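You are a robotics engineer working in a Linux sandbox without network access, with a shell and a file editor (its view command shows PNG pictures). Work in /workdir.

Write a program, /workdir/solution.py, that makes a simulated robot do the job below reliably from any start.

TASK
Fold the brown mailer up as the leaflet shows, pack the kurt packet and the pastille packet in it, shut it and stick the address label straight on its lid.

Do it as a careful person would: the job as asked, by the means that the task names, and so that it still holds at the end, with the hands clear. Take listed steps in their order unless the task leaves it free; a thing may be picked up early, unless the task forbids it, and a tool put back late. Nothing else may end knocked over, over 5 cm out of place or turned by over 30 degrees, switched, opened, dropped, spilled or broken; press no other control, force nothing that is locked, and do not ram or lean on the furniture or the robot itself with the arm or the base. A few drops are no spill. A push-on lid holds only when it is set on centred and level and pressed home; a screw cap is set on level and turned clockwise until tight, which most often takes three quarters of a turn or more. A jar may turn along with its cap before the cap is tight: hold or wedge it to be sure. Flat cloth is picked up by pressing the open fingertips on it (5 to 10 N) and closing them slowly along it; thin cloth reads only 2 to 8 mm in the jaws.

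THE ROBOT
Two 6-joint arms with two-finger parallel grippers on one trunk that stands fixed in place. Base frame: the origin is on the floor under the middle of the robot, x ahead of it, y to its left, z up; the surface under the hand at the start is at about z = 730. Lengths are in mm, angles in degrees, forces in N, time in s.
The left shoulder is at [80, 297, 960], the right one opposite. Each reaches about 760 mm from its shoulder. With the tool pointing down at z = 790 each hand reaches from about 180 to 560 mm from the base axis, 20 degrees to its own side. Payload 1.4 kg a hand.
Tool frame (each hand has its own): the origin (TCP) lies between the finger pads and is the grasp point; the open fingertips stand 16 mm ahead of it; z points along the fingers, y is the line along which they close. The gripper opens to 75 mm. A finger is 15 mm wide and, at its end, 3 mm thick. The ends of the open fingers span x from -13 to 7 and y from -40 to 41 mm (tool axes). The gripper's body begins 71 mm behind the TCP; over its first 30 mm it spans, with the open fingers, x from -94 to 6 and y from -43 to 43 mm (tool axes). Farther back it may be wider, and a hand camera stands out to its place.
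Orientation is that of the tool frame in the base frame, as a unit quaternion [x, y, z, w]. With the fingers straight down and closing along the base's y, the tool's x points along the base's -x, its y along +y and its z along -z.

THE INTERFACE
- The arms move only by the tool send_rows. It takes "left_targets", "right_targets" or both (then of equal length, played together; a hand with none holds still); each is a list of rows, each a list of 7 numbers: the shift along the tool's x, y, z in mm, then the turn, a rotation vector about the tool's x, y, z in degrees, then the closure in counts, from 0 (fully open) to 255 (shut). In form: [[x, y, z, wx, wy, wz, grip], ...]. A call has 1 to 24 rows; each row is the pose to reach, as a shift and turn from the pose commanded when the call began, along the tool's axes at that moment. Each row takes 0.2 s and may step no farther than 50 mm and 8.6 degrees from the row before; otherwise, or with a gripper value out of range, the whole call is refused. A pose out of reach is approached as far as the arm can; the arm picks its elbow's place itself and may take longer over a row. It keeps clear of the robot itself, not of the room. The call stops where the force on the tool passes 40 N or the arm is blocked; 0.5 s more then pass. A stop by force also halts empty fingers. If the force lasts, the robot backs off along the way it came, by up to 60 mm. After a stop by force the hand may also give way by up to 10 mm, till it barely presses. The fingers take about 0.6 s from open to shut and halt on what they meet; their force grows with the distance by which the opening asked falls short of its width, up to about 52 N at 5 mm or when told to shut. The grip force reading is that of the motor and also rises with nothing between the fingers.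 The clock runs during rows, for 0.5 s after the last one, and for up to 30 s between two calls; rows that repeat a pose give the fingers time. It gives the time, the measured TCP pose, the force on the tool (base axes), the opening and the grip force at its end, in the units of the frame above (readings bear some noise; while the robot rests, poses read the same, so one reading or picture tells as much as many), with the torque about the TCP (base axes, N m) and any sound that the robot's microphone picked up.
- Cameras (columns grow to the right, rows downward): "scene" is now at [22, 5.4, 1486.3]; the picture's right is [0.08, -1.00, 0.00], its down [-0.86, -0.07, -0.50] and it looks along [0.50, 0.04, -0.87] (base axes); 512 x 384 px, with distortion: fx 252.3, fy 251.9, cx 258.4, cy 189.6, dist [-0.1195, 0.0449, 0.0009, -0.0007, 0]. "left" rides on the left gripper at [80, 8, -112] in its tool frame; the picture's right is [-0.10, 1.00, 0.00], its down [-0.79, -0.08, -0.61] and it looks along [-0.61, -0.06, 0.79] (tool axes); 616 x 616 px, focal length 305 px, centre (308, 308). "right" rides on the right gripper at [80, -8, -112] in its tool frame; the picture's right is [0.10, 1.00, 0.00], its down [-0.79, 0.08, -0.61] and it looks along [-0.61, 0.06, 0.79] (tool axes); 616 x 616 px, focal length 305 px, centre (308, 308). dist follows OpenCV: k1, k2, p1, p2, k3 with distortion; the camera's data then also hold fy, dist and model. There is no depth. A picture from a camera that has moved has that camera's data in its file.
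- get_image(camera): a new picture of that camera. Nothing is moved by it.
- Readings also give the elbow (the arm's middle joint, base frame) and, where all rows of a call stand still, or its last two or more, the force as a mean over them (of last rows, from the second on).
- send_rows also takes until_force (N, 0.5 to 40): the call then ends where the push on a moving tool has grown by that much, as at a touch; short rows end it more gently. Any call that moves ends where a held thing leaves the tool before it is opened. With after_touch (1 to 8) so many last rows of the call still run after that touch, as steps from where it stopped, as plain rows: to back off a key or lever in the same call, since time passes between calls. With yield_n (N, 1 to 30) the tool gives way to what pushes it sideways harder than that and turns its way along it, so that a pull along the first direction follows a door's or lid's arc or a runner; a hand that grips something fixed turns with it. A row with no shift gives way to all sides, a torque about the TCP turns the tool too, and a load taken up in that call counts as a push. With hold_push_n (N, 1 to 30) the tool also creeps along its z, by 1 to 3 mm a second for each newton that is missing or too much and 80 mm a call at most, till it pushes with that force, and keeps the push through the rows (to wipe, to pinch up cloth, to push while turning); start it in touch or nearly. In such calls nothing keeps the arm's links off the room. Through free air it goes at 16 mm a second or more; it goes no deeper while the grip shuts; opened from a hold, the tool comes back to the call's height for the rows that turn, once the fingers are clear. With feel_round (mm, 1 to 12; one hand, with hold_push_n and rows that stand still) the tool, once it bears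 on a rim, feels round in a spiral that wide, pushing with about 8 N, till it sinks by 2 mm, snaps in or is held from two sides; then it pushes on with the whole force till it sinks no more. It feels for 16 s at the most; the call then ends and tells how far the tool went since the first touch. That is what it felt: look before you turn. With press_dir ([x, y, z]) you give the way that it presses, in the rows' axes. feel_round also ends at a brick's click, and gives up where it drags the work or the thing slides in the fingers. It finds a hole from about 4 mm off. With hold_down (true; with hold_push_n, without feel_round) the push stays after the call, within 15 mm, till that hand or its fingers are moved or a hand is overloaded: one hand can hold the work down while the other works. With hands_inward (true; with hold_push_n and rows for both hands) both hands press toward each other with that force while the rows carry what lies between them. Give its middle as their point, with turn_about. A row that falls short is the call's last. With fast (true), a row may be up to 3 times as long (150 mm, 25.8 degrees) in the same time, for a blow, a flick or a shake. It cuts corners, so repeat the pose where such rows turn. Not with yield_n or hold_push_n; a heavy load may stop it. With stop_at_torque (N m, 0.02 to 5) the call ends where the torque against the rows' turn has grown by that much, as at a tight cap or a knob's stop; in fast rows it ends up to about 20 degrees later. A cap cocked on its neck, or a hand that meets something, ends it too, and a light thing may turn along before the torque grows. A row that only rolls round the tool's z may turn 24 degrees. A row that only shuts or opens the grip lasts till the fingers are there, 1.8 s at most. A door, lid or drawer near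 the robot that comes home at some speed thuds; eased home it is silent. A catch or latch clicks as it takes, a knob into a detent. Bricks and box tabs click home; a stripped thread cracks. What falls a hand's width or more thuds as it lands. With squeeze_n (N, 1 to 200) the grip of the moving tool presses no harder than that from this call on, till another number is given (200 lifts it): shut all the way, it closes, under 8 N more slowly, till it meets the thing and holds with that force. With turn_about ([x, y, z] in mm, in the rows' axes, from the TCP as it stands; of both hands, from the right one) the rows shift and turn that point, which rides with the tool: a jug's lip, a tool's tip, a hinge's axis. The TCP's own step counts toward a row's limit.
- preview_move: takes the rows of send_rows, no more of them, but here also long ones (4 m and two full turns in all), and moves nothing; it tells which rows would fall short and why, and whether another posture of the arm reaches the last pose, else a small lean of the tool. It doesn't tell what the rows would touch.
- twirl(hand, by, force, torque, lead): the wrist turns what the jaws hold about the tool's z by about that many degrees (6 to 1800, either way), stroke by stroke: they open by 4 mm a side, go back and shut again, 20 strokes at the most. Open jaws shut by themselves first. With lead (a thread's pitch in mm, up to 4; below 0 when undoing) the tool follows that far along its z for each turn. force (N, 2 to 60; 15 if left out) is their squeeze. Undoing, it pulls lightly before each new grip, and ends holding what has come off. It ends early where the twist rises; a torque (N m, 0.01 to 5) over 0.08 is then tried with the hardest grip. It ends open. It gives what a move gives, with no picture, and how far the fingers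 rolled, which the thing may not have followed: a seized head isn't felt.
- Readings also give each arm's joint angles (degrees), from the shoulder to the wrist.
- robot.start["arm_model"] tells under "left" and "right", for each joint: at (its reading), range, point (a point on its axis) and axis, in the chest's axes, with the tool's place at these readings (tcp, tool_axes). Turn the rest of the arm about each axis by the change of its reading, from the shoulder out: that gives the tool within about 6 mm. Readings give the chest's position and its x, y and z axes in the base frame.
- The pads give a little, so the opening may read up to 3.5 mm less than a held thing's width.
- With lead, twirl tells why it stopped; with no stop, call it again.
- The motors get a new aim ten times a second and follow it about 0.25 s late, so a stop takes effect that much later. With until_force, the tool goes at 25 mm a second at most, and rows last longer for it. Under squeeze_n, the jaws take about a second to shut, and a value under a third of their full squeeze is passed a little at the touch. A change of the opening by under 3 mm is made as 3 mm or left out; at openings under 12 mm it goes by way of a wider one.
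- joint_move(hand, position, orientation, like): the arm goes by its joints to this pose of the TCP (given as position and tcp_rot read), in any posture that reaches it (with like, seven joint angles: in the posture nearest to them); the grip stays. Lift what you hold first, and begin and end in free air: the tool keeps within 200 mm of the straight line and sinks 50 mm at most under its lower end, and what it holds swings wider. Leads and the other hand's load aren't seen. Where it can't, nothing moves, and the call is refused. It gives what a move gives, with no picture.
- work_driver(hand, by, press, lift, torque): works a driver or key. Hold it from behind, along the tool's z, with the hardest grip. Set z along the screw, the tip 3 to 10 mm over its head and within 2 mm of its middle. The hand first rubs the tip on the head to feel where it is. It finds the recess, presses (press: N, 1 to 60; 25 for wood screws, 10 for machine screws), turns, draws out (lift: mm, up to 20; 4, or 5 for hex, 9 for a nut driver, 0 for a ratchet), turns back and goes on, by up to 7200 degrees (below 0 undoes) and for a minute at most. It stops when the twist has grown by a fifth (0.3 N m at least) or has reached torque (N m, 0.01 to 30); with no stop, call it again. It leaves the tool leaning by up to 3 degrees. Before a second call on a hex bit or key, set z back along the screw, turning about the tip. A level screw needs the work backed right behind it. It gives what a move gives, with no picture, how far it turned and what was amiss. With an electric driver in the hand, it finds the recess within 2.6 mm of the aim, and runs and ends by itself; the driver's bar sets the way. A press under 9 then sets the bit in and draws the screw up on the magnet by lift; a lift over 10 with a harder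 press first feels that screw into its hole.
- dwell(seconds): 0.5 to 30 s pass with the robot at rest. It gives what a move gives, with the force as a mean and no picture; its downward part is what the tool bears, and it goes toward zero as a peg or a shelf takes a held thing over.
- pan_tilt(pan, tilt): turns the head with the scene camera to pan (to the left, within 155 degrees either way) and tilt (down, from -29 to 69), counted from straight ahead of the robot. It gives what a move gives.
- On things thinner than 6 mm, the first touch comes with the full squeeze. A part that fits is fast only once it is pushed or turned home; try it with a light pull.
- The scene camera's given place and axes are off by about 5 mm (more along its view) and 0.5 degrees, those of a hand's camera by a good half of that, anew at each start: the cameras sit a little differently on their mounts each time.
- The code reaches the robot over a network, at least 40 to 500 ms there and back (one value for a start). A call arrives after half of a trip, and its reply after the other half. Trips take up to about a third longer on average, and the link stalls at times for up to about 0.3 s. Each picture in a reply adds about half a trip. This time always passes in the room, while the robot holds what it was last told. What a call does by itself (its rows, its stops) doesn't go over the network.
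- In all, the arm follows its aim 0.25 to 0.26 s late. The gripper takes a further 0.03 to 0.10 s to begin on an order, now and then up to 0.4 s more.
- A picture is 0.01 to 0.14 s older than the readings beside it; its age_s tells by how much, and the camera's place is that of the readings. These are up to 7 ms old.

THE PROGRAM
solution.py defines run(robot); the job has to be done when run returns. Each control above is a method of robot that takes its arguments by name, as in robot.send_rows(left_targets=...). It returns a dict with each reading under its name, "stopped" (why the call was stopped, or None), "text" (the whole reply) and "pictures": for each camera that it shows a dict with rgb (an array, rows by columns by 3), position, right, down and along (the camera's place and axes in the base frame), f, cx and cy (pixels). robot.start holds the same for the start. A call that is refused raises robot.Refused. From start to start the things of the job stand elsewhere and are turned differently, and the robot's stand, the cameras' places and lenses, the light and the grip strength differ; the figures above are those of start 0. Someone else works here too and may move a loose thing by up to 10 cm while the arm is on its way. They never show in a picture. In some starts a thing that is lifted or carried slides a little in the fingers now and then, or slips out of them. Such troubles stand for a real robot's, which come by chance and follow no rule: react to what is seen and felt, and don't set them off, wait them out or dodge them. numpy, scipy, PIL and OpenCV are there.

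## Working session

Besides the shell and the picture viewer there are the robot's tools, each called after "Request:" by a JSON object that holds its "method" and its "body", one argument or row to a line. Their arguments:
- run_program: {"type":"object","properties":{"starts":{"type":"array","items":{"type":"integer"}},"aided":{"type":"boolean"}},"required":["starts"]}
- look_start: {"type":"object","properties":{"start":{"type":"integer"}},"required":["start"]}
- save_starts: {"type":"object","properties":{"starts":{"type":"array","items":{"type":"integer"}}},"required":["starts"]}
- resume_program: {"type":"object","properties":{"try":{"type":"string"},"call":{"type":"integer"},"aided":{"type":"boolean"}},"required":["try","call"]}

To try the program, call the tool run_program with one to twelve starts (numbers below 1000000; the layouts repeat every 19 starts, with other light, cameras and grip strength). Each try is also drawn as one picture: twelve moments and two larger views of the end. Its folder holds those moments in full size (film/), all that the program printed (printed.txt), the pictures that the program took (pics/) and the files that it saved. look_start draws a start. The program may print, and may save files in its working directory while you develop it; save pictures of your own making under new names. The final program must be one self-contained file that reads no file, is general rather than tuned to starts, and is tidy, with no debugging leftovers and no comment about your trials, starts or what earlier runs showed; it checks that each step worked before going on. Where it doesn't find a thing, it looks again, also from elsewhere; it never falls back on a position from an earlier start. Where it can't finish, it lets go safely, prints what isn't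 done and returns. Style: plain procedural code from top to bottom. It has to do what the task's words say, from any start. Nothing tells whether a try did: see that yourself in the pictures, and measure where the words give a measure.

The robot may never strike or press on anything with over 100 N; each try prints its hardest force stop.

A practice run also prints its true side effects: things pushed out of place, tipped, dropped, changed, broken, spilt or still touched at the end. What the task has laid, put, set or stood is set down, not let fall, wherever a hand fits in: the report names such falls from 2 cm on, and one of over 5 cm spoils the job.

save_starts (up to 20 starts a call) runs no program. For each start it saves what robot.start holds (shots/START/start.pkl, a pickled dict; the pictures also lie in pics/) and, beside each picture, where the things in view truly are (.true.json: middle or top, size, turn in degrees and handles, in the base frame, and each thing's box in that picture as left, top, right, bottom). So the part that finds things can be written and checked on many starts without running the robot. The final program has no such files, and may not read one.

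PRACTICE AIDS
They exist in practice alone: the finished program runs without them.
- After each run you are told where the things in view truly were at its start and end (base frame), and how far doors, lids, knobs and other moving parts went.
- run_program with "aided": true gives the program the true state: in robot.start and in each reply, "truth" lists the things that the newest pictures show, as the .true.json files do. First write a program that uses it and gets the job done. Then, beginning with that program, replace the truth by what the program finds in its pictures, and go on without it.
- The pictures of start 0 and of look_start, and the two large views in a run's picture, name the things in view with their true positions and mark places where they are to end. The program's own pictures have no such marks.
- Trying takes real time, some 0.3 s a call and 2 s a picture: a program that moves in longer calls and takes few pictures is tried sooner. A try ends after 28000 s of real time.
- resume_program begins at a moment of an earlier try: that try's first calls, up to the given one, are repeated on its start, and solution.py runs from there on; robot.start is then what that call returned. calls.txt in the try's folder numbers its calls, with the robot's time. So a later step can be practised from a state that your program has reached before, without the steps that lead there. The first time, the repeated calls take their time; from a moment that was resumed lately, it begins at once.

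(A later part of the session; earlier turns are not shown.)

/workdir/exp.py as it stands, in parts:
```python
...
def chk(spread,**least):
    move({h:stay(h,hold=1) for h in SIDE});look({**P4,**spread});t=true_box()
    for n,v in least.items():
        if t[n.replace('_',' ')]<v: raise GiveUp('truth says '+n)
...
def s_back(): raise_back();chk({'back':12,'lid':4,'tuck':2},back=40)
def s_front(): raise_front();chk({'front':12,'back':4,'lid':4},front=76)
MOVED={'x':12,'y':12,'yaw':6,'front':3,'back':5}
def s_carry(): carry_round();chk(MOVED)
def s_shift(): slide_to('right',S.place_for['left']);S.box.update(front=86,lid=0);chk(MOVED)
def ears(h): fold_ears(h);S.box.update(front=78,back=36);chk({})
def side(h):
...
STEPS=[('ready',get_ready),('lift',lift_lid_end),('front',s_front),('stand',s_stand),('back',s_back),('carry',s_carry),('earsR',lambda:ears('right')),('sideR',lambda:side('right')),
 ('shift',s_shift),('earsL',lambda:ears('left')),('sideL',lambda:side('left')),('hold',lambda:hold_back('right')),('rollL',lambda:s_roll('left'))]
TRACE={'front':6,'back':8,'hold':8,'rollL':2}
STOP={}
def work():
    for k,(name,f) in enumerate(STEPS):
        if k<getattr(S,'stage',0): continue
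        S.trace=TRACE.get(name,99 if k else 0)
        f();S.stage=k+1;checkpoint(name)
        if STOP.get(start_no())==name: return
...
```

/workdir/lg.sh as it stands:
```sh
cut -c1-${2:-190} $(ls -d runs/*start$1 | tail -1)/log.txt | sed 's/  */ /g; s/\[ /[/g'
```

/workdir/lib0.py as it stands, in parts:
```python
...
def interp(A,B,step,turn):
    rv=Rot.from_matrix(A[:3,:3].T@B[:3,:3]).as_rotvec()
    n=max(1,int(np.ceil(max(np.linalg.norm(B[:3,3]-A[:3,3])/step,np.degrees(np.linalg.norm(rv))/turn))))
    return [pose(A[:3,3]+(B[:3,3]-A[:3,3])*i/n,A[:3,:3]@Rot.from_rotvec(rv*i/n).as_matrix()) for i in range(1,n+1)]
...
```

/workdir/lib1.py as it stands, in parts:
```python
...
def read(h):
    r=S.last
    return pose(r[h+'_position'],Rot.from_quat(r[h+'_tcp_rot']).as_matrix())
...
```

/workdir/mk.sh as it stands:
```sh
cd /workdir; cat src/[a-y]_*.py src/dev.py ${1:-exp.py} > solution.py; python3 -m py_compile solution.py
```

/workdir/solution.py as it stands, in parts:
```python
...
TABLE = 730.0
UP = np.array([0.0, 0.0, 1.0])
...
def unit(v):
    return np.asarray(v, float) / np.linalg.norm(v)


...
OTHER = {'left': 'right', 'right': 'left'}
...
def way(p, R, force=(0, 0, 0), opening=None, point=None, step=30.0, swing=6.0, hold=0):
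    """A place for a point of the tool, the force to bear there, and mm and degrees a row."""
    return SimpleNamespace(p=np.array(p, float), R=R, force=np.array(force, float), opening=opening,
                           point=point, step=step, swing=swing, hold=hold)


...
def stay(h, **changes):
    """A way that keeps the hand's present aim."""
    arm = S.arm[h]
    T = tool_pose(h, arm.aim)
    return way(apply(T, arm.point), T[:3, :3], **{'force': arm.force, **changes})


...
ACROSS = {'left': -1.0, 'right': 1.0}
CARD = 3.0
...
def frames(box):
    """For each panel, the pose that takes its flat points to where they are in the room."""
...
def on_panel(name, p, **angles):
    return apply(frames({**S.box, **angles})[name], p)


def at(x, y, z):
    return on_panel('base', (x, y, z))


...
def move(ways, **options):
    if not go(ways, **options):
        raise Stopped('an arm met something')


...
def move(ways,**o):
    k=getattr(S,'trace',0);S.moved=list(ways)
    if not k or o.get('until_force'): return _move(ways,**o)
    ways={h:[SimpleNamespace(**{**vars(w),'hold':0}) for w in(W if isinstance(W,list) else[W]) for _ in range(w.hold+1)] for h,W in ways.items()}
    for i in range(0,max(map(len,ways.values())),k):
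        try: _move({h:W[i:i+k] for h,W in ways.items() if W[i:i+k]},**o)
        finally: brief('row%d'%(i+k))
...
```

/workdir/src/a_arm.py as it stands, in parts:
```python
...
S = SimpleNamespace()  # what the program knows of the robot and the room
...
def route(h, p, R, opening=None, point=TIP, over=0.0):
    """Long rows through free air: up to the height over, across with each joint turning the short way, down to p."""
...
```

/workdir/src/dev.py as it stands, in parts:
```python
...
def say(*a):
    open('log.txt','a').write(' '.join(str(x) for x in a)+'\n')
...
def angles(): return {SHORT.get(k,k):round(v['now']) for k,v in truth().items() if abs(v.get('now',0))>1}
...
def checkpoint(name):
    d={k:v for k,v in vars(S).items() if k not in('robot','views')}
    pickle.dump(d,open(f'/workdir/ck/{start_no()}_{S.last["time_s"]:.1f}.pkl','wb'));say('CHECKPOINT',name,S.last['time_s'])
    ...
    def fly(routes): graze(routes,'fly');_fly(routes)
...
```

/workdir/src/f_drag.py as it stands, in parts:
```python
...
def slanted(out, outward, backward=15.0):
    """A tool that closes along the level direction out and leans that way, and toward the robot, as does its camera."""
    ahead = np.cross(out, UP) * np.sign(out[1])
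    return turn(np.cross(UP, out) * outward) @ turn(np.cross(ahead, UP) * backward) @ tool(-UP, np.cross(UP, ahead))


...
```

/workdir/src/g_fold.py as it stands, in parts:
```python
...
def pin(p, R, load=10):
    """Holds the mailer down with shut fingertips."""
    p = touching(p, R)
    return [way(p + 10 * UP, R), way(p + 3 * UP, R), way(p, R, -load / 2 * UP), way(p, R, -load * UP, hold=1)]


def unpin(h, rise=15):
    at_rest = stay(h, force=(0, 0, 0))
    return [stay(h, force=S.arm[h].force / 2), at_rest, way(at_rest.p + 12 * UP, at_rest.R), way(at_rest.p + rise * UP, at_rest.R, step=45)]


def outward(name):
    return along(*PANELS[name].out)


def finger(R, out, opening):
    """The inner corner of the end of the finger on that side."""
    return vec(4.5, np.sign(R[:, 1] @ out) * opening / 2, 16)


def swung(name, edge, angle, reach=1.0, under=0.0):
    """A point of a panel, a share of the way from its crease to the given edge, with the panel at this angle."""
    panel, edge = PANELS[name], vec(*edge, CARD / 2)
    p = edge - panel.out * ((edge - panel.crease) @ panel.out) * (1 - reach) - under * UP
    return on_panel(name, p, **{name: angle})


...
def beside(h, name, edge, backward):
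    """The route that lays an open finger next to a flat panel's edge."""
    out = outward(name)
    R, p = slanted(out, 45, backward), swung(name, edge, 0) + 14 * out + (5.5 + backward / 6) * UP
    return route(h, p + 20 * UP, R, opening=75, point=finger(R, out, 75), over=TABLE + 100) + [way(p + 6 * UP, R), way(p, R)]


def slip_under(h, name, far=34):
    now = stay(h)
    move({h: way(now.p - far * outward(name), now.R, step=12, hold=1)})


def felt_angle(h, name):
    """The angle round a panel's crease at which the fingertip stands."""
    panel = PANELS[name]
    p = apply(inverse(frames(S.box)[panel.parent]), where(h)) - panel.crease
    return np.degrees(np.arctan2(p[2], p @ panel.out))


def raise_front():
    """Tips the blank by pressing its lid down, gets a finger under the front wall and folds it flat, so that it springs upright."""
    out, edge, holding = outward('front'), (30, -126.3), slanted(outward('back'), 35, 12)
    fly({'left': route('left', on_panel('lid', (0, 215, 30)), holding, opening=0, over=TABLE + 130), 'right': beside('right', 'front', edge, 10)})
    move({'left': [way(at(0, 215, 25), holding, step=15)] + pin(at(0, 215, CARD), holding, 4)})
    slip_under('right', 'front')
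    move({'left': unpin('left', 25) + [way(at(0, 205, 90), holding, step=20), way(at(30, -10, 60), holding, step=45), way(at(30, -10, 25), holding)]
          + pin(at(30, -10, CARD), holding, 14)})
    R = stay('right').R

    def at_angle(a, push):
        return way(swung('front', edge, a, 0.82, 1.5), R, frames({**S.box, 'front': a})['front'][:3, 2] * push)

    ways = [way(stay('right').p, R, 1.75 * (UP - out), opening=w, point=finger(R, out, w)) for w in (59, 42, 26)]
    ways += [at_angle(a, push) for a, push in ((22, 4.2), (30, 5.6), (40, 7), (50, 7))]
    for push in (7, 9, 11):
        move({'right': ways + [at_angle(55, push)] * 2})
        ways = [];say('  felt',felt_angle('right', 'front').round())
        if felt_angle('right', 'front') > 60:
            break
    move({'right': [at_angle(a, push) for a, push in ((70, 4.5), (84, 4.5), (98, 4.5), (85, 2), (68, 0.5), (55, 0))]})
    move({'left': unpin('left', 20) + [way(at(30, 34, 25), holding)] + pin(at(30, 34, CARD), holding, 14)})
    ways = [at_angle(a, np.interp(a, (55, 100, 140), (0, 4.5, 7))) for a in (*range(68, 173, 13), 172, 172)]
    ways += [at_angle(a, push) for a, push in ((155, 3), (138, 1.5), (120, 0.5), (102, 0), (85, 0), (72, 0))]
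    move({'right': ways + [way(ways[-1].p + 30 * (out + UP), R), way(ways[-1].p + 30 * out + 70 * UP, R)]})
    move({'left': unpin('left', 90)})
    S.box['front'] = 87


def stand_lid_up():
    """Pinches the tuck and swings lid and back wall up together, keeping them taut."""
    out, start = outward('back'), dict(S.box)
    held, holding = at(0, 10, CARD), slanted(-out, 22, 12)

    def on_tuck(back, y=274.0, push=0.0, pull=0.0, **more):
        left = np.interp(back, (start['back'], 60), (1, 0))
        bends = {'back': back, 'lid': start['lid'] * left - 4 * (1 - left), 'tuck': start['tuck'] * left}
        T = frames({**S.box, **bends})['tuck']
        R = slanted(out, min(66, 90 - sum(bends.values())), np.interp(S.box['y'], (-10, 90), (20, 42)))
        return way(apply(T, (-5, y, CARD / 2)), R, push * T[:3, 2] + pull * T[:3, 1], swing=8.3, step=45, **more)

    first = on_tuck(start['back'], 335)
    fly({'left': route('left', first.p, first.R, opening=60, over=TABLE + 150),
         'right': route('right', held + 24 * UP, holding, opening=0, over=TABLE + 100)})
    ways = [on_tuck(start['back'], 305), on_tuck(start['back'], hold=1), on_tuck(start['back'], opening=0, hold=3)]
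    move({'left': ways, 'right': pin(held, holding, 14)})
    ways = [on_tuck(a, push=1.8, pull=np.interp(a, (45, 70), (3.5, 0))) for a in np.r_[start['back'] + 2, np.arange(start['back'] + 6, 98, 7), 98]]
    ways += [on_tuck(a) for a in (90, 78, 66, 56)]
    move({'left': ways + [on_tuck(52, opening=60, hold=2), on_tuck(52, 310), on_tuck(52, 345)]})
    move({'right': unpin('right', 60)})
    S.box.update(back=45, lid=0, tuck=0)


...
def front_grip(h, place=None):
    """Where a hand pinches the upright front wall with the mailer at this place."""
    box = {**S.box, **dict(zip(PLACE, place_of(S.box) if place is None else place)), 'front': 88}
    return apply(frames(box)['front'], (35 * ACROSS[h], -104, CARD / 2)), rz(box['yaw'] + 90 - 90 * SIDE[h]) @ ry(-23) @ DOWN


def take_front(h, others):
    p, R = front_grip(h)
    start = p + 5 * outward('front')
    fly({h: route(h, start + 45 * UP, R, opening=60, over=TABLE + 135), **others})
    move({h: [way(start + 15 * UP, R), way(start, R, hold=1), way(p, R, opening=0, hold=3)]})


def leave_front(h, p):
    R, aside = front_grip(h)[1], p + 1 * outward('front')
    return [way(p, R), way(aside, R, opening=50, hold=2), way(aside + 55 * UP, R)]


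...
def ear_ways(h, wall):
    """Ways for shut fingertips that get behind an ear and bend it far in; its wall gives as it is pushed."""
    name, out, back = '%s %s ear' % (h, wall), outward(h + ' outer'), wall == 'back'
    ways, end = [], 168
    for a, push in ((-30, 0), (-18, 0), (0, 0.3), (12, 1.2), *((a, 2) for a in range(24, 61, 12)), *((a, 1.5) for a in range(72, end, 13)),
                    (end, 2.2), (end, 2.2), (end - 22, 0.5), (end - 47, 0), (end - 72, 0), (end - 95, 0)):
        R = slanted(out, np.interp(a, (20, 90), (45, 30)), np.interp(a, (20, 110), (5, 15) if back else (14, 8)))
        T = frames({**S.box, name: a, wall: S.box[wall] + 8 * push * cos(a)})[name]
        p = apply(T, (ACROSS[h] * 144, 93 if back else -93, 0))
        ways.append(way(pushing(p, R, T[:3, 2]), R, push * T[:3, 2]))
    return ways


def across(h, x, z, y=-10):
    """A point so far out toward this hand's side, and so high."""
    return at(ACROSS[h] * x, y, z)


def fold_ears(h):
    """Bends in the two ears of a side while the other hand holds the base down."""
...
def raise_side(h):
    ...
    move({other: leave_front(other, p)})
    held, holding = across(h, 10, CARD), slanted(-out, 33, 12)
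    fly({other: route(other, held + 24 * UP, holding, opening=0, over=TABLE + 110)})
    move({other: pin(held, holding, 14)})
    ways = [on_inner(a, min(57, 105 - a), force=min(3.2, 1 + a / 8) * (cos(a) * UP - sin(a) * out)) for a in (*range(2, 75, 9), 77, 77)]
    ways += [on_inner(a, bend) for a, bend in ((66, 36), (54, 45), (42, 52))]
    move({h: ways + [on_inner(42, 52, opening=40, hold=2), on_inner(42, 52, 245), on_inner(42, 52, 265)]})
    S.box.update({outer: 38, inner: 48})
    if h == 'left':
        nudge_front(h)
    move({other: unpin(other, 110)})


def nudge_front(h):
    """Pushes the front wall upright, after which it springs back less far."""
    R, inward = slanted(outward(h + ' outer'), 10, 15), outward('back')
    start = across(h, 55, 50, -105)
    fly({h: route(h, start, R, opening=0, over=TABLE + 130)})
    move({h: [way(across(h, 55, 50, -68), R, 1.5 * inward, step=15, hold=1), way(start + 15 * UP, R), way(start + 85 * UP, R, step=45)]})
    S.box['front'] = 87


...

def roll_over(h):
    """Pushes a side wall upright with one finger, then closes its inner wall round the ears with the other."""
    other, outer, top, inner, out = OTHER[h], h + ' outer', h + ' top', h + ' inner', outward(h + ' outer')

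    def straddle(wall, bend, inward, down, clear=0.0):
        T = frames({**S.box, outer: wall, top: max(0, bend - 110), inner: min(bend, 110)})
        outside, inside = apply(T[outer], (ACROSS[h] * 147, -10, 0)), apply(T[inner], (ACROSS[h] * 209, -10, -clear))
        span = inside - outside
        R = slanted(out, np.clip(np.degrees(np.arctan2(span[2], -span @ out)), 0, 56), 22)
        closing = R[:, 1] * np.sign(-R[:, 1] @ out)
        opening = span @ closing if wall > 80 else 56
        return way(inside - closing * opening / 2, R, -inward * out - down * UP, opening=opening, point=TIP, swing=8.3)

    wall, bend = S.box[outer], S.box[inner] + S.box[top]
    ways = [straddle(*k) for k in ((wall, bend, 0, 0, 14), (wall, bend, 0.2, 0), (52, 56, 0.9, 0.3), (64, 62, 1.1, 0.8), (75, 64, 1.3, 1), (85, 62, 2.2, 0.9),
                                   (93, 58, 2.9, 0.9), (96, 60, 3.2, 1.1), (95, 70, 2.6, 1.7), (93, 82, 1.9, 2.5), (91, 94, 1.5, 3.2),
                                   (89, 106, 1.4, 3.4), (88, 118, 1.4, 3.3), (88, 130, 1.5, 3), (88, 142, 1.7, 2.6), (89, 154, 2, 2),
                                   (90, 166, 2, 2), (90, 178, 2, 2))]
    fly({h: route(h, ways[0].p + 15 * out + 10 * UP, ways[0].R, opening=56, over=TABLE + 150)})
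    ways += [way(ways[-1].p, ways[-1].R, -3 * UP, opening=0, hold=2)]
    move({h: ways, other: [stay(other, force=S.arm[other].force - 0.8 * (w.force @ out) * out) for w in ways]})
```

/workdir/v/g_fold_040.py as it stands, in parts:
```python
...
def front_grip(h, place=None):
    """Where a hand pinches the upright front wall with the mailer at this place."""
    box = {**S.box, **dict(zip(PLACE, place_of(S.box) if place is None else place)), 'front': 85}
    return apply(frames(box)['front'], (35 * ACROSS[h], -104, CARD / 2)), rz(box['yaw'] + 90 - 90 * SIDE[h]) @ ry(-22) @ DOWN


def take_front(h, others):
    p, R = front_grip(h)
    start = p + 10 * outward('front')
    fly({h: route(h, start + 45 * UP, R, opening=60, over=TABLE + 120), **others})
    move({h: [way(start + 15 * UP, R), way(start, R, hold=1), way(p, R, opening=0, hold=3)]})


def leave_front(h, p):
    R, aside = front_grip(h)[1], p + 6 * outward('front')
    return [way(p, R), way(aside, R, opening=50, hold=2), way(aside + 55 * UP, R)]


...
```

Request:
{"method": "resume_program", "body": {
  "try": "runs/041_start56",
  "call": 56,
  "aided": true
}}

```text
start 56: the program ran to its end; ended at 324 s after 133 calls; force stops 0; side effects: kp box right back ear is still touched; kp box left side is still touched; kp box left inner is still touched; picture: runs/047_start56/film.png
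truly, at the start (base frame, mm): brown mailer middle [443.0, 67.0, 731.0], turned -123.0 degrees; kurt packet middle [291.0, 396.0, 740.0], turned -94.0 degrees; brown mailer inside top [446.0, 65.0, 733.0], turned -123.0 degrees; pastille packet middle [337.0, 253.0, 739.0], turned 94.0 degrees; address label middle [480.0, -373.0, 805.0], turned -71.0 degrees; brown mailer right front ear middle [296.0, 15.0, 731.0], turned to -0.0 degrees (shut 90.0, open 0.0); brown mailer right inner wall middle [333.0, -99.0, 731.0], turned to 0.0 degrees (shut 90.0, open 0.0); brown mailer right wall top middle [352.0, -71.0, 731.0], turned to 0.0 degrees (shut 90.0, open 0.0); brown mailer right outer wall middle [371.0, -42.0, 731.0], turned to 0.0 degrees (shut 90.0, open 0.0); brown mailer front wall middle [363.0, 119.0, 731.0], turned to 0.0 degrees (shut 90.0, open 0.0); brown mailer right back ear middle [453.0, -88.0, 731.0], turned to 0.0 degrees (shut 90.0, open 0.0); brown mailer left front ear middle [432.0, 222.0, 731.0], turned to -0.0 degrees (shut 90.0, open 0.0); brown mailer back wall middle [522.0, 14.0, 731.0], turned to -0.0 degrees (shut 90.0, open 0.0); brown mailer left outer wall middle [514.0, 175.0, 731.0], turned to 0.0 degrees (shut 90.0, open 0.0); brown mailer left wall top middle [533.0, 204.0, 731.0], turned to 0.0 degrees (shut 90.0, open 0.0); brown mailer right lid wing middle [541.0, -130.0, 731.0], turned to 0.0 degrees (shut 90.0, open 0.0)
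truly, at the end (base frame, mm): brown mailer middle [427.0, -37.0, 731.0], turned -91.0 degrees; kurt packet middle [291.0, 396.0, 740.0], turned -94.0 degrees; brown mailer inside top [431.0, -37.0, 733.0], turned -91.0 degrees; brown mailer left wall top middle [429.0, 59.0, 798.0], turned to 25.8 degrees (shut 90.0, open 0.0); brown mailer left inner wall middle [429.0, 41.0, 775.0], turned to 120.5 degrees (shut 90.0, open 0.0); brown mailer right back ear middle [459.0, -131.0, 761.0], turned to 93.6 degrees (shut 90.0, open 0.0); brown mailer left front ear middle [387.0, 59.0, 767.0], turned to 89.7 degrees (shut 90.0, open 0.0); brown mailer left outer wall middle [429.0, 61.0, 763.0], turned to 89.9 degrees (shut 90.0, open 0.0); brown mailer right outer wall middle [424.0, -167.0, 737.0], turned to 9.8 degrees (shut 90.0, open 0.0); brown mailer right front ear middle [370.0, -155.0, 764.0], turned to 33.4 degrees (shut 90.0, open 0.0); brown mailer right wall top middle [423.0, -201.0, 743.0], turned to 0.5 degrees (shut 90.0, open 0.0); brown mailer right inner wall middle [422.0, -221.0, 770.0], turned to 47.0 degrees (shut 90.0, open 0.0); brown mailer left lid wing middle [494.0, 72.0, 858.0], turned to -2.7 degrees (shut 90.0, open 0.0); brown mailer right lid wing middle [487.0, -149.0, 858.0], turned to 0.2 degrees (shut 90.0, open 0.0); brown mailer back wall middle [490.0, -39.0, 763.0], turned to 91.6 degrees (shut 90.0, open 0.0); brown mailer front wall middle [357.0, -36.0, 762.0], turned to 78.9 degrees (shut 90.0, open 0.0)
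truly, parts that move: brown mailer right front ear turns from 90 (shut) to 0 (open) degrees: -0 at the start, -29.2 to 46.1 on the way, 33.4 at the end; brown mailer right inner wall turns from 90 (shut) to 0 (open) degrees: 0 at the start, 0 to 78.3 on the way, 47 at the end; brown mailer right wall top turns from 90 (shut) to 0 (open) degrees: 0 at the start, 0 to 2 on the way, 0.5 at the end; brown mailer right outer wall turns from 90 (shut) to 0 (open) degrees: 0 at the start, 0 to 31.2 on the way, 9.8 at the end; brown mailer front wall turns from 90 (shut) to 0 (open) degrees: 0 at the start, 0 to 146.4 on the way, 78.9 at the end; brown mailer right back ear turns from 90 (shut) to 0 (open) degrees: 0 at the start, 0 to 93.9 on the way, 93.6 at the end; brown mailer left front ear turns from 90 (shut) to 0 (open) degrees: -0 at the start, -29.2 to 91.3 on the way, 89.7 at the end; brown mailer back wall turns from 90 (shut) to 0 (open) degrees: -0 at the start, -0 to 107.6 on the way, 91.6 at the end
```

```bash
cd /workdir; sh lg.sh 56 200 | sed 's/aim//g; s/ row[0-9]*//' | tail -62
```

```text
 LOOK 8 t170 share 0.81 x 433±0.2(430) y 44±0.1(41) yaw -89±0.0(-89) front 68±0.3(68) back 42±0.1(42)
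CHECKPOINT carry 170.0
 t180.0 r [129 -38 105] off[-1 7 3] w0 l [15 -10 6] off[-2 -5 0] w0 box [2 -3 1] 0 B44 F68 feL-11 feR24
 t189.1 r [130 50 113] off[-1 4 2] w0 box [2 -3 1] 0 B34 F68 beR87 feL-11 feR24
 t190.7 l [15 -10 106] off[10 15 16] w0 box [2 -3 2] 0 B34 F68 beR87 feL-11 feR24
 t191.7 l [15 -10 106] off[4 5 13] w0 r [130 50 113] off[0 1 3] w0 box [2 -3 2] 0 B34 F68 beR87 feL-11 feR24
 LOOK 9 t192 share 0.65 x 434±0.2(430) y 44±0.2(42) yaw -89±0.1(-89)
CHECKPOINT earsR 191.7
 t197.5 l [-35 -65 41] off[3 3 2] w2 box [9 -4 3] -1 B37 F88 beR86 feL-11 feR24
 t198.7 l [-35 -57 83] off[3 3 1] w2 box [9 0 24] -1 B37 F70 beR86 feL-11 feR24
 t200.1 r [213 -10 12] off[3 -3 -1] w75 box [5 -3 23] -1 B38 F71 beR86 feL-11 feR24
 t207.4 r [188 -10 32] off[-1 -2 4] w2 l [-35 -65 41] off[-2 -3 1] w2 box [-1 -8 1] 1 B38 F90 beR86 feL-11 feR23 iR56
 t209.2 l [-35 -66 96] off[8 11 10] w50 box [-2 -6 2] 0 B38 F77 beR86 feL-11 feR23 iR56
 t213.8 l [10 -10 6] off[-1 -5 0] w0 box [-2 -5 1] 0 B38 F77 beR86 feL-11 feR23 iR55
 t220.5 r [143 -10 145] off[-2 2 -1] w40 box [-2 -6 1] 0 B38 F58 beR86 feL-7 feR46 iR49 oR31 tR1
 t222.3 l [10 -10 116] off[6 7 9] w0 box [-2 -6 2] 0 B38 F58 beR86 feL-7 feR46 iR49 lid-1 oR31 tR1
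 t223.3 l [10 -10 116] off[3 1 7] w0 r [143 -10 145] off[-1 -1 1] w40 box [-2 -6 2] 0 B38 F58 beR86 feL-7 feR46 iR49 lid-1 oR31 tR1
 LOOK 10 t223 share 0.50 x 430±0.4(428) y 50±0.4(46) yaw -90±0.1(-89)
CHECKPOINT sideR 223.3
 t228.9 r [35 -65 41] off[-5 6 8] w2 box [-5 6 5] 1 B40 F86 beR86 feL-8 feR39 iR48 oR6
 t231.2 r [120 -66 41] off[-1 1 3] w2 box [84 1 2] -0 B41 F89 beR86 feL-8 feR39 iR48 oR4
 t233.1 r [35 -66 96] off[-9 10 9] w50 box [-1 1 2] 0 B41 F76 beR86 feL-8 feR39 iR48 oR14
 t236.7 l [-200 -30 150] off[3 1 0] w0 r [200 -30 150] off[1 0 1] w50 box [-1 1 2] 0 beR86 feL-8 feR39 iR48 oR14
 LOOK 11 t237 share 0.57 x 435±0.2(431) y -32±0.2(-34) yaw -90±0.1(-90) front 87±1.6(87) back 40±0.1(40)
CHECKPOINT shift 236.7
 t246.4 l [-129 -26 92] off[2 6 3] w0 r [-15 -10 6] off[1 -4 2] w0 box [2 -4 1] -0 B41 F60 beR86 feL87 feR38 oR15
 t255.5 l [-130 52 114] off[2 5 3] w0 box [2 -4 1] -0 B34 F60 beL86 beR86 feL87 feR38 oR15
 t257.3 r [-15 -10 106] off[-6 10 7] w0 box [2 -4 1] -0 B34 F60 beL86 beR86 feL87 feR38 lid-1
 t258.3 l [-130 52 114] off[1 2 4] w0 r [-15 -10 106] off[-3 4 6] w0 box [2 -4 1] -0 B34 F60 beL86 beR86 feL87 feR38 lid-1
 LOOK 12 t258 share 0.57 x 428±0.4(431) y -27±0.3(-34) yaw -92±0.1(-90)
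CHECKPOINT earsL 258.3
 t263.9 r [35 -65 41] off[-4 6 5] w2 box [-1 7 4] 1 B38 F88 beL86 beR86 feL86 feR36 oR4
 t265.2 r [35 -57 83] off[-4 4 1] w2 box [1 8 22] 1 F71 beL86 beR86 feL86 feR37 iR47 oR15
 t266.6 l [-213 -10 12] off[0 -2 -1] w75 box [3 6 22] 1 F71 beL86 beR86 feL86 feR37 iR47 oR15
 t273.4 l [-188 -10 32] off[2 -2 2] w2 r [35 -65 41] off[1 -2 2] w2 box [8 -1 2] -0 B39 F90 beL86 beR86 feL86 feR34 iL53 oR2 tL3
 t275.2 r [35 -66 96] off[-7 10 9] w50 box [8 -1 2] -0 B39 F77 beL86 beR86 feL86 feR35 iL53 oR12 tL3
 t279.9 r [-10 -10 6] off[1 -6 2] w0 box [8 -1 1] -0 B39 F77 beL86 beR86 feL86 feR35 iL53 oR12 tL3
 t286.5 l [-143 -10 145] off[3 3 0] w40 box [8 -1 1] -0 B39 F76 beL86 beR86 feL86 feR35 iL47 oL33 oR12 tL5
 t290.5 l [-55 -105 135] off[8 9 9] w0 box [8 -1 1] -0 B39 F77 beL86 beR86 feL87 feR34 iL47 oL33 oR11 tL5
 t292.4 r [-10 -10 116] off[-6 7 10] w0 box [8 -1 2] -0 B39 F76 beL86 beR86 feL87 feR34 iL47 lid-1 oL33 oR11 tL5
 t293.4 l [-55 -105 135] off[3 2 8] w0 r [-10 -10 116] off[-3 1 8] w0 box [8 -1 2] -0 B39 F76 beL86 beR86 feL87 feR34 iL47 lid-1 oL33 oR11 tL5
 LOOK 13 t293 share 0.60 x 427±0.2(427) y -31±0.2(-35) yaw -92±0.1(-92)
CHECKPOINT sideL 293.4
 t301.2 r [97 60 62] off[2 0 0] w2 box [7 -1 2] 1 B39 F76 beR92 feL87 feR34 iL47 iR47 lid-1 oR11
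 t304.7 r [97 17 39] off[4 -8 -4] w3 box [6 -1 1] 0 B92 F76 beR90 feL86 feR34 iL47 iR47 lid-1 oR11
 t306.4 r [97 12 32] off[4 -1 2] w4 box [6 -1 1] 1 B92 F76 beR90 feL86 feR34 iL47 iR47 lid-1 oR11
 t307.4 r [97 12 32] off[4 -2 2] w3 box [6 -1 1] 1 B92 F76 beR90 feL86 feR34 iL47 iR47 lid-1 oR11
CHECKPOINT hold 307.4
 t310.8 l [-173 -10 62] off[3 -2 5] w56 r [97 12 32] off[2 -2 1] w2 box [6 0 1] 1 B92 feL86 iL48 oL35 tL5
 t311.8 l [-122 -10 75] off[3 -7 -1] w56 r [97 12 32] off[1 -1 2] w2 box [6 0 1] 1 beL89 feL86 iL58 oL61 tL7
 t312.9 l [-87 -10 72] off[2 -6 1] w56 r [97 12 32] off[1 -2 2] w2 box [6 0 1] 1 beL89 feL87 iL59 oL82 tL6 wL-3
 t313.9 l [-74 -10 70] off[0 -5 1] w56 r [97 12 32] off[0 -1 2] w2 box [6 0 1] 1 beL90 feL89 iL64 oL89 tL6 wL-4
 t314.9 l [-76 -10 63] off[2 -4 1] w50 r [97 12 32] off[0 -1 2] w2 box [6 0 1] 1 beL90 feL91 iL76 oL90 tL9 wL-4
 t316.1 l [-80 -10 56] off[5 -3 4] w43 r [97 12 32] off[0 -1 2] w2 box [6 0 1] 1 beL90 feL91 iL87 oL90 tL12 wL-4
 t317.3 l [-83 -10 47] off[7 -2 7] w36 r [97 12 32] off[0 -1 2] w2 box [6 0 1] 1 F76 beL94 feL91 iL105 oL90 tL15
 t318.3 l [-88 -10 34] off[5 -1 17] w28 r [97 12 32] off[0 0 2] w2 box [6 0 1] 1 beL98 feL91 iL117 oL91 tL14 wL-3
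 t319.3 l [-94 -10 26] off[10 -2 24] w22 r [97 12 32] off[0 0 2] w2 box [6 0 1] 1 beL92 feL91 iL119 oL90 tL17 wL-3
 t320.9 l [-94 -10 26] off[7 -1 25] w20 r [97 12 32] off[0 -1 2] w2 box [6 0 1] 1 beL90 feL90 iL119 oL90 tL20 wL-3
 t321.7 l [-94 -10 26] off[7 -1 25] w20 r [97 12 32] off[0 -1 2] w2 box [6 0 1] 1 beL90 feL90 iL119 oL90 tL22 wL-3
 t323.2 l [-94 -10 26] off[6 -1 24] w18 r [97 12 32] off[0 -1 2] w2 box [6 0 1] 1 beL90 feL90 iL120 oL90 tL24 wL-3
 LOOK 14 t323 share 0.48 x 425±0.7(427) y -34±0.1(-37) yaw -92±0.2(-91) left outer 88±0.3(90) left top 1±1.9(26)
CHECKPOINT rollL 323.2
```

```bash
cd /workdir; sh lg.sh 56 200 | sed 's/aim//g; s/ row[0-9]*//' | head -24; grep -n "" runs/047_start56/calls.txt | sed -n '58,75p' | cut -c1-80
```

```text
RESTORED /workdir/ck/56_93.5.pkl 93.5
 t98.5 l [0 215 6] off[-1 1 -2] w0 box [-2 1 22] -0 B11 lid4 tuck1
 t99.9 r [30 -106 9] off[2 1 2] w75 box [-2 1 22] -0 B11 lid4 tuck1
 t102.9 l [30 -10 60] off[-3 -6 3] w0 box [-2 -1 10] -0 B11 lid4
 t105.0 l [30 -10 6] off[-5 -3 0] w0 box [-1 -2 1] -0 B11 F17 lid4
 t106.8 r [30 -104 33] off[3 8 3] w26 box [-1 -1 1] 1 B11 F44 lid5
 t108.0 r [30 -95 42] off[2 8 2] w26 box [-1 -1 1] 1 B11 F59 lid5
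 felt 62.0
 t109.8 r [30 -95 42] off[1 -3 -2] w26 box [-1 -1 1] 1 B11 F49 lid5
 t111.8 l [30 34 16] off[1 3 2] w0 box [-2 1 4] 1 B11 F42 lid5
 t113.3 l [30 34 6] off[0 5 -1] w0 box [-2 1 1] 1 B10 F48 lid5
 t115.1 r [30 -30 40] off[-1 0 0] w26 box [-2 1 1] 1 B10 F135 lid5
 t116.9 r [30 -18 24] off[-2 -6 8] w25 box [-2 1 1] 1 B10 F146 feL-29 feR-29 lid5
 t119.1 r [30 -111 80] off[-1 -1 0] w26 box [-2 1 1] 1 B10 F77 feL-12 feR-12 lid5
 t120.1 r [30 -111 120] off[7 3 7] w26 box [-2 1 1] 1 B10 F77 feL-12 feR-12 lid5
 t121.8 l [30 34 96] off[15 -1 13] w0 box [-2 1 3] 1 B10 F76 feL-12 feR-12 lid5
 t122.8 l [30 34 96] off[7 0 11] w0 r [30 -111 120] off[3 1 6] w26 box [-2 1 6] 1 B10 F76 feL-12 feR-12 lid5
 LOOK 5 t123 share 0.61 x 407±0.8(405) y -5±0.3(-6) yaw -7±0.1(-7) front 83±0.7(76) back 6±1.1(10) lid 5±1.7(5)
CHECKPOINT front 122.8
 t128.7 l [-5 270 40] off[-5 -7 -1] w2 r [0 10 6] off[-5 -3 2] w0 box [-1 -2 1] 0 B6 F76 feL-12 feR-12 lid6 tuck11
 t136.1 l [-5 244 217] off[8 4 -1] w60 box [-1 2 1] -1 B35 F76 feL-12 feR-12
 t137.7 r [0 10 66] off[6 9 7] w0 box [-1 2 1] -1 B34 F76 feL-12 feR-12 lid8
 t138.7 l [-5 244 217] off[0 2 -1] w60 r [0 10 66] off[1 4 5] w0 box [-1 2 1] -1 B34 F76 feL-12 feR-12 lid8
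 LOOK 6 t139 share 0.70 x 409±0.4(406) y -2±0.3(-3) yaw -8±0.1(-8) back 33±0.6(34) lid 9±1.0(8) tuck 0±1.0(-0)
58:58 98.5 s send_rows
59:59 99.9 s send_rows
60:60 102.9 s send_rows
61:61 105.0 s send_rows
62:62 106.8 s send_rows
63:63 108.0 s send_rows
64:64 109.8 s send_rows
65:65 111.8 s send_rows
66:66 113.3 s send_rows
67:67 115.1 s send_rows
68:68 116.9 s send_rows
69:69 119.1 s send_rows
70:70 120.1 s send_rows
71:71 121.8 s send_rows
72:72 122.8 s send_rows
73:73 122.9 s get_image
74:74 123.0 s get_image
75:75 123.2 s get_image
```

```bash
cd /workdir; python3 - <<'E'
s=open('src/g_fold.py').read()
s=s.replace("np.interp(a, (55, 100, 140), (0, 4.5, 7))) for a in (*range(68, 173, 13), 172, 172)]","np.interp(a, (55, 100, 120, 150), (0, 4.5, 6, 14))) for a in (*range(68, 173, 13), 172, 172)]")
s=s.replace("((155, 3), (138, 1.5), (120, 0.5)","((165, 7), (155, 3), (138, 1.5), (120, 0.5)")
s=s.replace("    S.box['front'] = 87\n\n\ndef stand","    S.box.update({'front': 87, 'left front ear': -19, 'right front ear': -19})\n\n\ndef stand")
a=s.index("    ways, end = [], 168");b=s.index("        R = slanted(out, np.interp(a, (20, 90)")
s=s[:a]+'''    ways, start = [], S.box[name]
    for a, push in ((start - 30, 0), (start - 18, 0), (start, 0.3), (start + 12, 1.2), *((a, 2) for a in np.arange(start + 24, 66, 12)),
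                    *((a, 1.6) for a in range(74, 168, 13)), (168, 2.4), (168, 2.4), (146, 0.5), (121, 0), (96, 0), (73, 0)):
'''+s[b:]
s=s.replace("ACROSS[h] * 144, 93","ACROSS[h] * 140, 93")
a=s.index("    ways = [straddle(*k)");b=s.index("    fly({h: route(h, ways[0].p + 15 * out + 10")
s=s[:a]+'''    ways = [straddle(*k) for k in ((wall, bend, 0, 0, 14), (wall, bend, 0.2, 0), (52, 56, 0.9, 0.3), (64, 62, 1.1, 0.8), (75, 64, 1.3, 1), (85, 62, 2.2, 0.9),
                                   (93, 58, 2.9, 0.9), (96, 60, 3.2, 1.1), (95, 70, 2.6, 1.9), (93, 82, 1.9, 2.8), (91, 94, 1.5, 3.7),
                                   (89, 106, 1.2, 4.6), (89, 116, 1, 5.8), (89, 126, 1, 7), (89, 134, 1, 7.5), (89, 142, 1, 7.5),
                                   (89, 150, 1, 7), (90, 162, 1.2, 5), (90, 174, 1.5, 3))]
'''+s[b:]
s=s.replace("ACROSS[h] * 209, -10, -clear","ACROSS[h] * (209 + np.clip(bend - 60, 0, 50) / 10), -10, -clear")
open('src/g_fold.py','w').write(s)
e=open('exp.py').read()
e=e.replace("TRACE={'front':6,'back':8,'hold':8,'rollL':2}","TRACE={'front':12,'earsR':4,'rollL':2}")
e=e.replace("def ears(h): fold_ears(h);S.box.update(front=78,back=36);chk({})","def ears(h): S.only='^[FB]|e'+h[0].upper();fold_ears(h);S.box.update(front=74,back=36);chk({},**{h+'_front_ear':75,h+'_back_ear':75})")
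e=e.replace("        S.trace=TRACE.get(name,99 if k else 0)","        S.trace=TRACE.get(name,0);S.only=None").replace("checkpoint(name)","checkpoint(name);say('   ',str(angles()).replace(\"'\",'').replace(': ',''))")
e=e.replace("chk({'front':12,'back':4,'lid':4},front=76)","chk({'back':4,'lid':4},front=76)").replace("MOVED={'x':12,'y':12,'yaw':6,'front':3,'back':5}","MOVED={'x':12,'y':12,'yaw':6,'back':5}")
open('exp.py','w').write(e)
E
sh mk.sh;N=30 python3 v/mock.py 56 93.5 | uniq | cut -c1-150 | grep -v done
```

```text
  GRAZE move t96 left -19 row 6 ball 6 tuck
  GRAZE move t100 left -18 row 1 ball 6 tuck
  GRAZE move t138 left -34 row 19 ball 15 tuck
  GRAZE move t156 left -22 row 12 ball 14 left wing
  GRAZE move t188 right -4 row 1 ball 9 right wing
  GRAZE move t312 left 3 row 1 ball 6 left inner
  GRAZE move t313 left -7 row 1 ball 6 left inner
  GRAZE move t314 left -3 row 0 ball 6 left inner
mock ok: 230 s, 105 calls, 30 pictures
```

Request:
{"method": "resume_program", "body": {
  "try": "runs/041_start56",
  "call": 56,
  "aided": true
}}

```text
start 56: the program ran to its end; ended at 194 s after 61 calls; force stops 0; side effects: none; picture: runs/048_start56/film.png
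truly, at the start (base frame, mm): brown mailer middle [443.0, 67.0, 731.0], turned -123.0 degrees; kurt packet middle [291.0, 396.0, 740.0], turned -94.0 degrees; brown mailer inside top [446.0, 65.0, 733.0], turned -123.0 degrees; pastille packet middle [337.0, 253.0, 739.0], turned 94.0 degrees; address label middle [480.0, -373.0, 805.0], turned -71.0 degrees; brown mailer right front ear middle [296.0, 15.0, 731.0], turned to -0.0 degrees (shut 90.0, open 0.0); brown mailer right inner wall middle [333.0, -99.0, 731.0], turned to 0.0 degrees (shut 90.0, open 0.0); brown mailer right wall top middle [352.0, -71.0, 731.0], turned to 0.0 degrees (shut 90.0, open 0.0); brown mailer right outer wall middle [371.0, -42.0, 731.0], turned to 0.0 degrees (shut 90.0, open 0.0); brown mailer front wall middle [363.0, 119.0, 731.0], turned to 0.0 degrees (shut 90.0, open 0.0); brown mailer right back ear middle [453.0, -88.0, 731.0], turned to 0.0 degrees (shut 90.0, open 0.0); brown mailer left front ear middle [432.0, 222.0, 731.0], turned to -0.0 degrees (shut 90.0, open 0.0); brown mailer back wall middle [522.0, 14.0, 731.0], turned to -0.0 degrees (shut 90.0, open 0.0); brown mailer left outer wall middle [514.0, 175.0, 731.0], turned to 0.0 degrees (shut 90.0, open 0.0); brown mailer left wall top middle [533.0, 204.0, 731.0], turned to 0.0 degrees (shut 90.0, open 0.0); brown mailer right lid wing middle [541.0, -130.0, 731.0], turned to 0.0 degrees (shut 90.0, open 0.0)
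truly, at the end (base frame, mm): brown mailer middle [432.0, 41.0, 732.0], turned -90.0 degrees; kurt packet middle [291.0, 396.0, 740.0], turned -94.0 degrees; brown mailer inside top [436.0, 41.0, 733.0], turned -90.0 degrees; pastille packet middle [440.0, 410.0, 739.0], turned 95.0 degrees; address label middle [480.0, -373.0, 805.0], turned -71.0 degrees; brown mailer right back ear middle [505.0, -57.0, 772.0], turned to 83.5 degrees (shut 90.0, open 0.0); brown mailer front wall middle [362.0, 41.0, 762.0], turned to 78.0 degrees (shut 90.0, open 0.0); brown mailer right lid wing middle [601.0, -70.0, 803.0], turned to 0.2 degrees (shut 90.0, open 0.0); brown mailer right outer wall middle [432.0, -89.0, 732.0], turned to 0.4 degrees (shut 90.0, open 0.0); brown mailer right wall top middle [432.0, -124.0, 732.0], turned to 0.2 degrees (shut 90.0, open 0.0); brown mailer right inner wall middle [432.0, -158.0, 732.0], turned to 0.0 degrees (shut 90.0, open 0.0); brown mailer back wall middle [522.0, 41.0, 750.0], turned to 34.8 degrees (shut 90.0, open 0.0); brown mailer right front ear middle [366.0, -82.0, 762.0], turned to 8.5 degrees (shut 90.0, open 0.0); brown mailer left front ear middle [351.0, 162.0, 759.0], turned to -23.6 degrees (shut 90.0, open 0.0); brown mailer lid middle [600.0, 41.0, 802.0], turned to -1.0 degrees (shut 90.0, open 0.0); brown mailer left outer wall middle [432.0, 171.0, 732.0], turned to 0.0 degrees (shut 90.0, open 0.0)
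truly, parts that move: brown mailer right front ear turns from 90 (shut) to 0 (open) degrees: -0 at the start, -51.7 to 16.5 on the way, 8.5 at the end; brown mailer right inner wall turns from 90 (shut) to 0 (open) degrees: 0 at the start, 0 to 0 on the way, 0 at the end; brown mailer right wall top turns from 90 (shut) to 0 (open) degrees: 0 at the start, 0 to 0.3 on the way, 0.2 at the end; brown mailer right outer wall turns from 90 (shut) to 0 (open) degrees: 0 at the start, 0 to 0.9 on the way, 0.4 at the end; brown mailer front wall turns from 90 (shut) to 0 (open) degrees: 0 at the start, 0 to 153.3 on the way, 78 at the end; brown mailer right back ear turns from 90 (shut) to 0 (open) degrees: 0 at the start, 0 to 146.4 on the way, 83.5 at the end; brown mailer left front ear turns from 90 (shut) to 0 (open) degrees: -0 at the start, -51.7 to 0.2 on the way, -23.6 at the end; brown mailer back wall turns from 90 (shut) to 0 (open) degrees: -0 at the start, -0 to 49.3 on the way, 34.8 at the end
```

```bash
cd /workdir; sh lg.sh 56 200 | sed 's/aim//g; s/ row[0-9]*//' | tail -72
```

```text
RESTORED /workdir/ck/56_93.5.pkl 93.5
 t98.5 l [0 215 6] off[-2 0 -2] w0 box [-2 0 22] -0 B11 lid4 tuck1
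 t99.9 r [30 -106 9] off[2 1 2] w75 box [-2 0 22] -0 B11 lid4 tuck1
 t104.4 l [30 -10 6] off[-3 -5 0] w0 box [-1 -2 1] -0 B11 F17 lid4
 t106.8 r [30 -95 42] off[1 7 0] w26 box [-2 -1 1] 1 B11 F58 lid5
 felt 60.0
 t108.6 r [30 -95 42] off[0 -3 -2] w26 box [-2 -1 1] 1 B11 F50 lid5
 t111.4 l [30 34 6] off[0 4 0] w0 box [-2 1 1] 1 B10 F49 lid5
 t114.6 r [30 -15 16] off[-2 -7 11] w25 box [-2 1 1] 1 B10 F153 feL-52 feR-52 lid5
 t117.2 r [30 -111 120] off[6 2 4] w25 box [-2 1 1] 1 B10 F80 feL-24 feR-24 lid5
 t118.9 l [30 34 96] off[15 -2 13] w0 box [-2 1 2] 1 B10 F80 feL-24 feR-24 lid5
 t119.9 l [30 34 96] off[7 0 11] w0 r [30 -111 120] off[3 1 4] w25 box [-2 1 2] 1 B10 F80 feL-24 feR-24 lid5
 LOOK 5 t120 share 0.79 x 407±0.5(405) y -8±0.4(-7) yaw -7±0.1(-7) back 14±0.5(10) lid -1±0.8(5)
CHECKPOINT front 119.9
 {F80, B10, feR-24, lid5, feL-24}
 LOOK 6 t135 share 0.71 x 410±0.4(406) y -3±0.4(-3) yaw -7±0.1(-7) back 35±0.6(36) lid 9±1.1(8) tuck -0±1.2(-0)
CHECKPOINT stand 135.4
 {F80, B36, feR-24, lid8, feL-24}
 LOOK 7 t148 share 0.71 x 408±0.4(406) y -1±0.4(-3) yaw -7±0.1(-7) back 50±0.6(49) lid -2±0.9(-1) tuck 0±0.9(-1)
CHECKPOINT back 148.4
 {tuck-1, F79, B49, feR-24, feL-24}
 LOOK 8 t166 share 0.72 x 432±0.2(429) y 39±0.2(36) yaw -89±0.0(-90) back 45±0.1(45)
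CHECKPOINT carry 165.8
 {feR-24, feL-24}
 t170.4 r [133 -94 29] off[3 -1 -1] w0 l [15 -10 6] off[-2 -4 0] w0 box [-2 0 1] -1 B44 F78 feR5
 t171.8 r [137 -49 26] off[0 16 7] w0 l [15 -10 6] off[-2 -4 0] w0 box [-2 0 1] -1 B44 F79 feR16
 t173.3 r [112 -27 29] off[-8 6 7] w0 l [15 -10 6] off[-2 -4 0] w0 box [-2 0 1] -1 B44 F79 feR8
 t174.8 r [75 -34 37] off[-8 -2 5] w0 l [15 -10 6] off[-2 -5 0] w0 box [-2 0 1] -1 B44 F79 feR8
 t176.2 r [53 -63 35] off[4 -6 -4] w0 l [15 -10 6] off[-2 -4 0] w0 box [-2 0 1] -1 B44 F78 feR8
 t177.6 r [95 -26 32] off[0 1 -2] w0 l [15 -10 6] off[-1 -4 0] w0 box [-2 0 1] -1 B44 F78 feR8
 t179.0 r [128 -30 92] off[-2 6 3] w0 l [15 -10 6] off[-1 -4 0] w0 box [-2 0 1] -1 B44 F78 feR8
 t183.0 r [140 84 17] off[1 -4 -6] w0 box [-2 0 1] -1 B44 F78 beR9 feR8
 t184.4 r [131 52 41] off[-6 -11 0] w0 box [-2 0 1] -1 B47 F78 beR53 feR8
 t185.8 r [91 50 53] off[-5 -6 -1] w0 box [-2 0 1] -1 B39 F78 beR100 feR8
 t187.3 r [56 70 36] off[1 0 5] w0 box [-2 0 1] -1 B34 F78 beR146 feR8
 t188.7 r [60 61 41] off[4 -3 -7] w0 box [-2 0 1] -1 B32 F78 beR141 feR8
 t190.5 r [129 50 110] off[-1 6 3] w0 box [-2 0 1] -1 B35 F78 beR84 feR8
 t192.1 l [15 -10 106] off[9 15 16] w0 box [-2 0 2] -1 B35 F78 beR84 feR8
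 t193.1 l [15 -10 106] off[4 6 13] w0 r [129 50 110] off[0 2 3] w0 box [-2 0 2] -1 B35 F78 beR84 feR8
 LOOK 9 t193 share 0.83 x 436±0.2(432) y 43±0.2(41) yaw -90±0.1(-90)
GAVE UP truth says right_front_ear
```

```bash
cd /workdir; python3 - <<'E'
s=open('src/g_fold.py').read()
old=open('runs/046_start24/solution.py').read()
a=s.index('def raise_front');b=s.index('def stand_lid_up')
s=s[:a]+'''def raise_front():
    """Tips the blank by pressing its lid down, gets a finger under the front wall and bends it over."""
    out, edge, holding = outward('front'), (30, -126.3), slanted(outward('back'), 35, 12)
    fly({'left': route('left', on_panel('lid', (0, 215, 30)), holding, opening=0, over=TABLE + 130), 'right': beside('right', 'front', edge, 10)})
    move({'left': [way(at(0, 215, 25), holding, step=15)] + pin(at(0, 215, CARD), holding, 4)})
    slip_under('right', 'front')
    move({'left': unpin('left', 25) + [way(at(0, 205, 90), holding, step=20), way(at(30, 8, 60), holding, step=45), way(at(30, 8, 25), holding)]
          + pin(at(30, 8, CARD), holding, 14)})
    R = stay('right').R

    def at_angle(a, push):
        return way(swung('front', edge, a, 0.82, 1.5), R, frames({**S.box, 'front': a})['front'][:3, 2] * push)

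    ways = [way(stay('right').p, R, 1.75 * (UP - out), opening=w, point=finger(R, out, w)) for w in (59, 42, 26)]
    ways += [at_angle(a, push) for a, push in ((22, 4.2), (30, 5.6), (40, 7), (50, 7))]
    for push in (7, 9, 11):
        move({'right': ways + [at_angle(55, push)] * 2})
        ways = [];say('  felt',felt_angle('right', 'front').round())
        if felt_angle('right', 'front') > 58:
            break
    ways = [at_angle(a, np.interp(a, (90, 135), (4.5, 7))) for a in (70, 81, 92, 103, 114, 125, 136, 136, 136)]
    ways += [at_angle(a, push) for a, push in ((120, 2.8), (104, 0.7), (88, 0), (72, 0), (58, 0))]
    move({'right': ways + [way(ways[-1].p + 30 * (out + UP), R), way(ways[-1].p + 30 * out + 70 * UP, R)]})
    move({'left': unpin('left', 90)})
    S.box['front'] = 68


'''+s[b:]
s=s.replace("'front': 88}","'front': 85}").replace("start = p + 5 * outward('front')","start = p + 10 * outward('front')").replace("p + 1 * outward('front')","p + 6 * outward('front')")
a=s.index("    ways, start = [], S.box[name]");b=s.index("        R = slanted(out, np.interp(a, (20, 90)")
s=s[:a]+'''    ways = []
    for a, push in ((-40, 0), (-24, 0), (-8, 0.3), (8, 1.2), *((a, 2.1) for a in range(22, 62, 13)), *((a, 1.7) for a in range(75, 168, 14)),
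                    (168, 2.5), (168, 2.5), (146, 0.5), (121, 0), (96, 0), (71, 0)):
'''+s[b:]
s=s.replace("ACROSS[h] * 140, 93","ACROSS[h] * np.interp(a, (40, 100), (133, 140)), 93")
s=s.replace("""    if h == 'left':
        nudge_front(h)
""","")
a=s.index('def nudge_front');b=s.index('def roll_over')
s=s[:a]+'''def hold_ends(h):
    """Pinches a back ear and bears down on it till the back wall is upright; the fingers then lie on the front ear and keep that wall up too."""
    other, name, start, out = OTHER[h], h + ' back ear', S.box['back'], outward(h + ' outer')

    def on_ear(back, press=0.0, above=0.0, **more):
        share = np.interp(back, (start, 90), (0, 1))
        p = on_panel(name, (ACROSS[h] * 146, 97, CARD / 2), **{'back': back, name: 88})
        to_crease = unit(np.cross(out, np.cross(at(0, 64, 0) - p, out)))
        return way(p + above * UP, slanted(out, -2, 6 + 52 * share), press * (0.8 * (1 - share) * (to_crease + UP) - UP), **more)

    first, before, R = on_ear(start, above=50), across(other, 55, 50, -115), slanted(-out, 10, 15)
    fly({h: route(h, first.p, first.R, opening=36, over=TABLE + 120), other: route(other, before, R, opening=0, over=TABLE + 130)})
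    move({h: [on_ear(start, above=15), on_ear(start, hold=1), on_ear(start, opening=0, hold=4)]}, squeeze_n=10)
    move({h: [on_ear(start, 4)] + [on_ear(a, 8) for a in np.linspace(start, 92, 8)] + [on_ear(92, 10, hold=2)],
          other: [stay(other, hold=2), way(across(other, 55, 50, -70), R, 2 * outward('back'), step=10)]})
    move({h: stay(h, hold=1)}, squeeze_n=200)
    move({other: [way(before + 15 * UP, R), way(before + 85 * UP, R, step=45)]})
    S.box.update({'front': 88, 'back': 88, name: 90})


'''+s[b:]
open('src/g_fold.py','w').write(s)
e=open('exp.py').read()
e=e.replace("front=74,back=36","front=59,back=36").replace("front=76)","front=55)").replace("S.box.update(front=86,lid=0)","S.box.update(front=70,lid=0)").replace("hold_back","hold_ends").replace("'rollL':2","'hold':6,'rollL':2")
open('exp.py','w').write(e)
E
sh mk.sh;N=30 python3 v/mock.py 24 270.2 | uniq | cut -c1-150 | grep -v done
```

```text
  GRAZE fly t270 left 2 row 4 stand
  GRAZE move t276 left 2 row 0 stand
  GRAZE move t282 left 3 row 1 stand
  GRAZE move t288 left 3 row 1 ball 6 left inner
  GRAZE move t289 left -7 row 1 ball 6 left inner
  GRAZE move t290 left -3 row 0 ball 6 left inner
mock ok: 30 s, 20 calls, 3 pictures
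```

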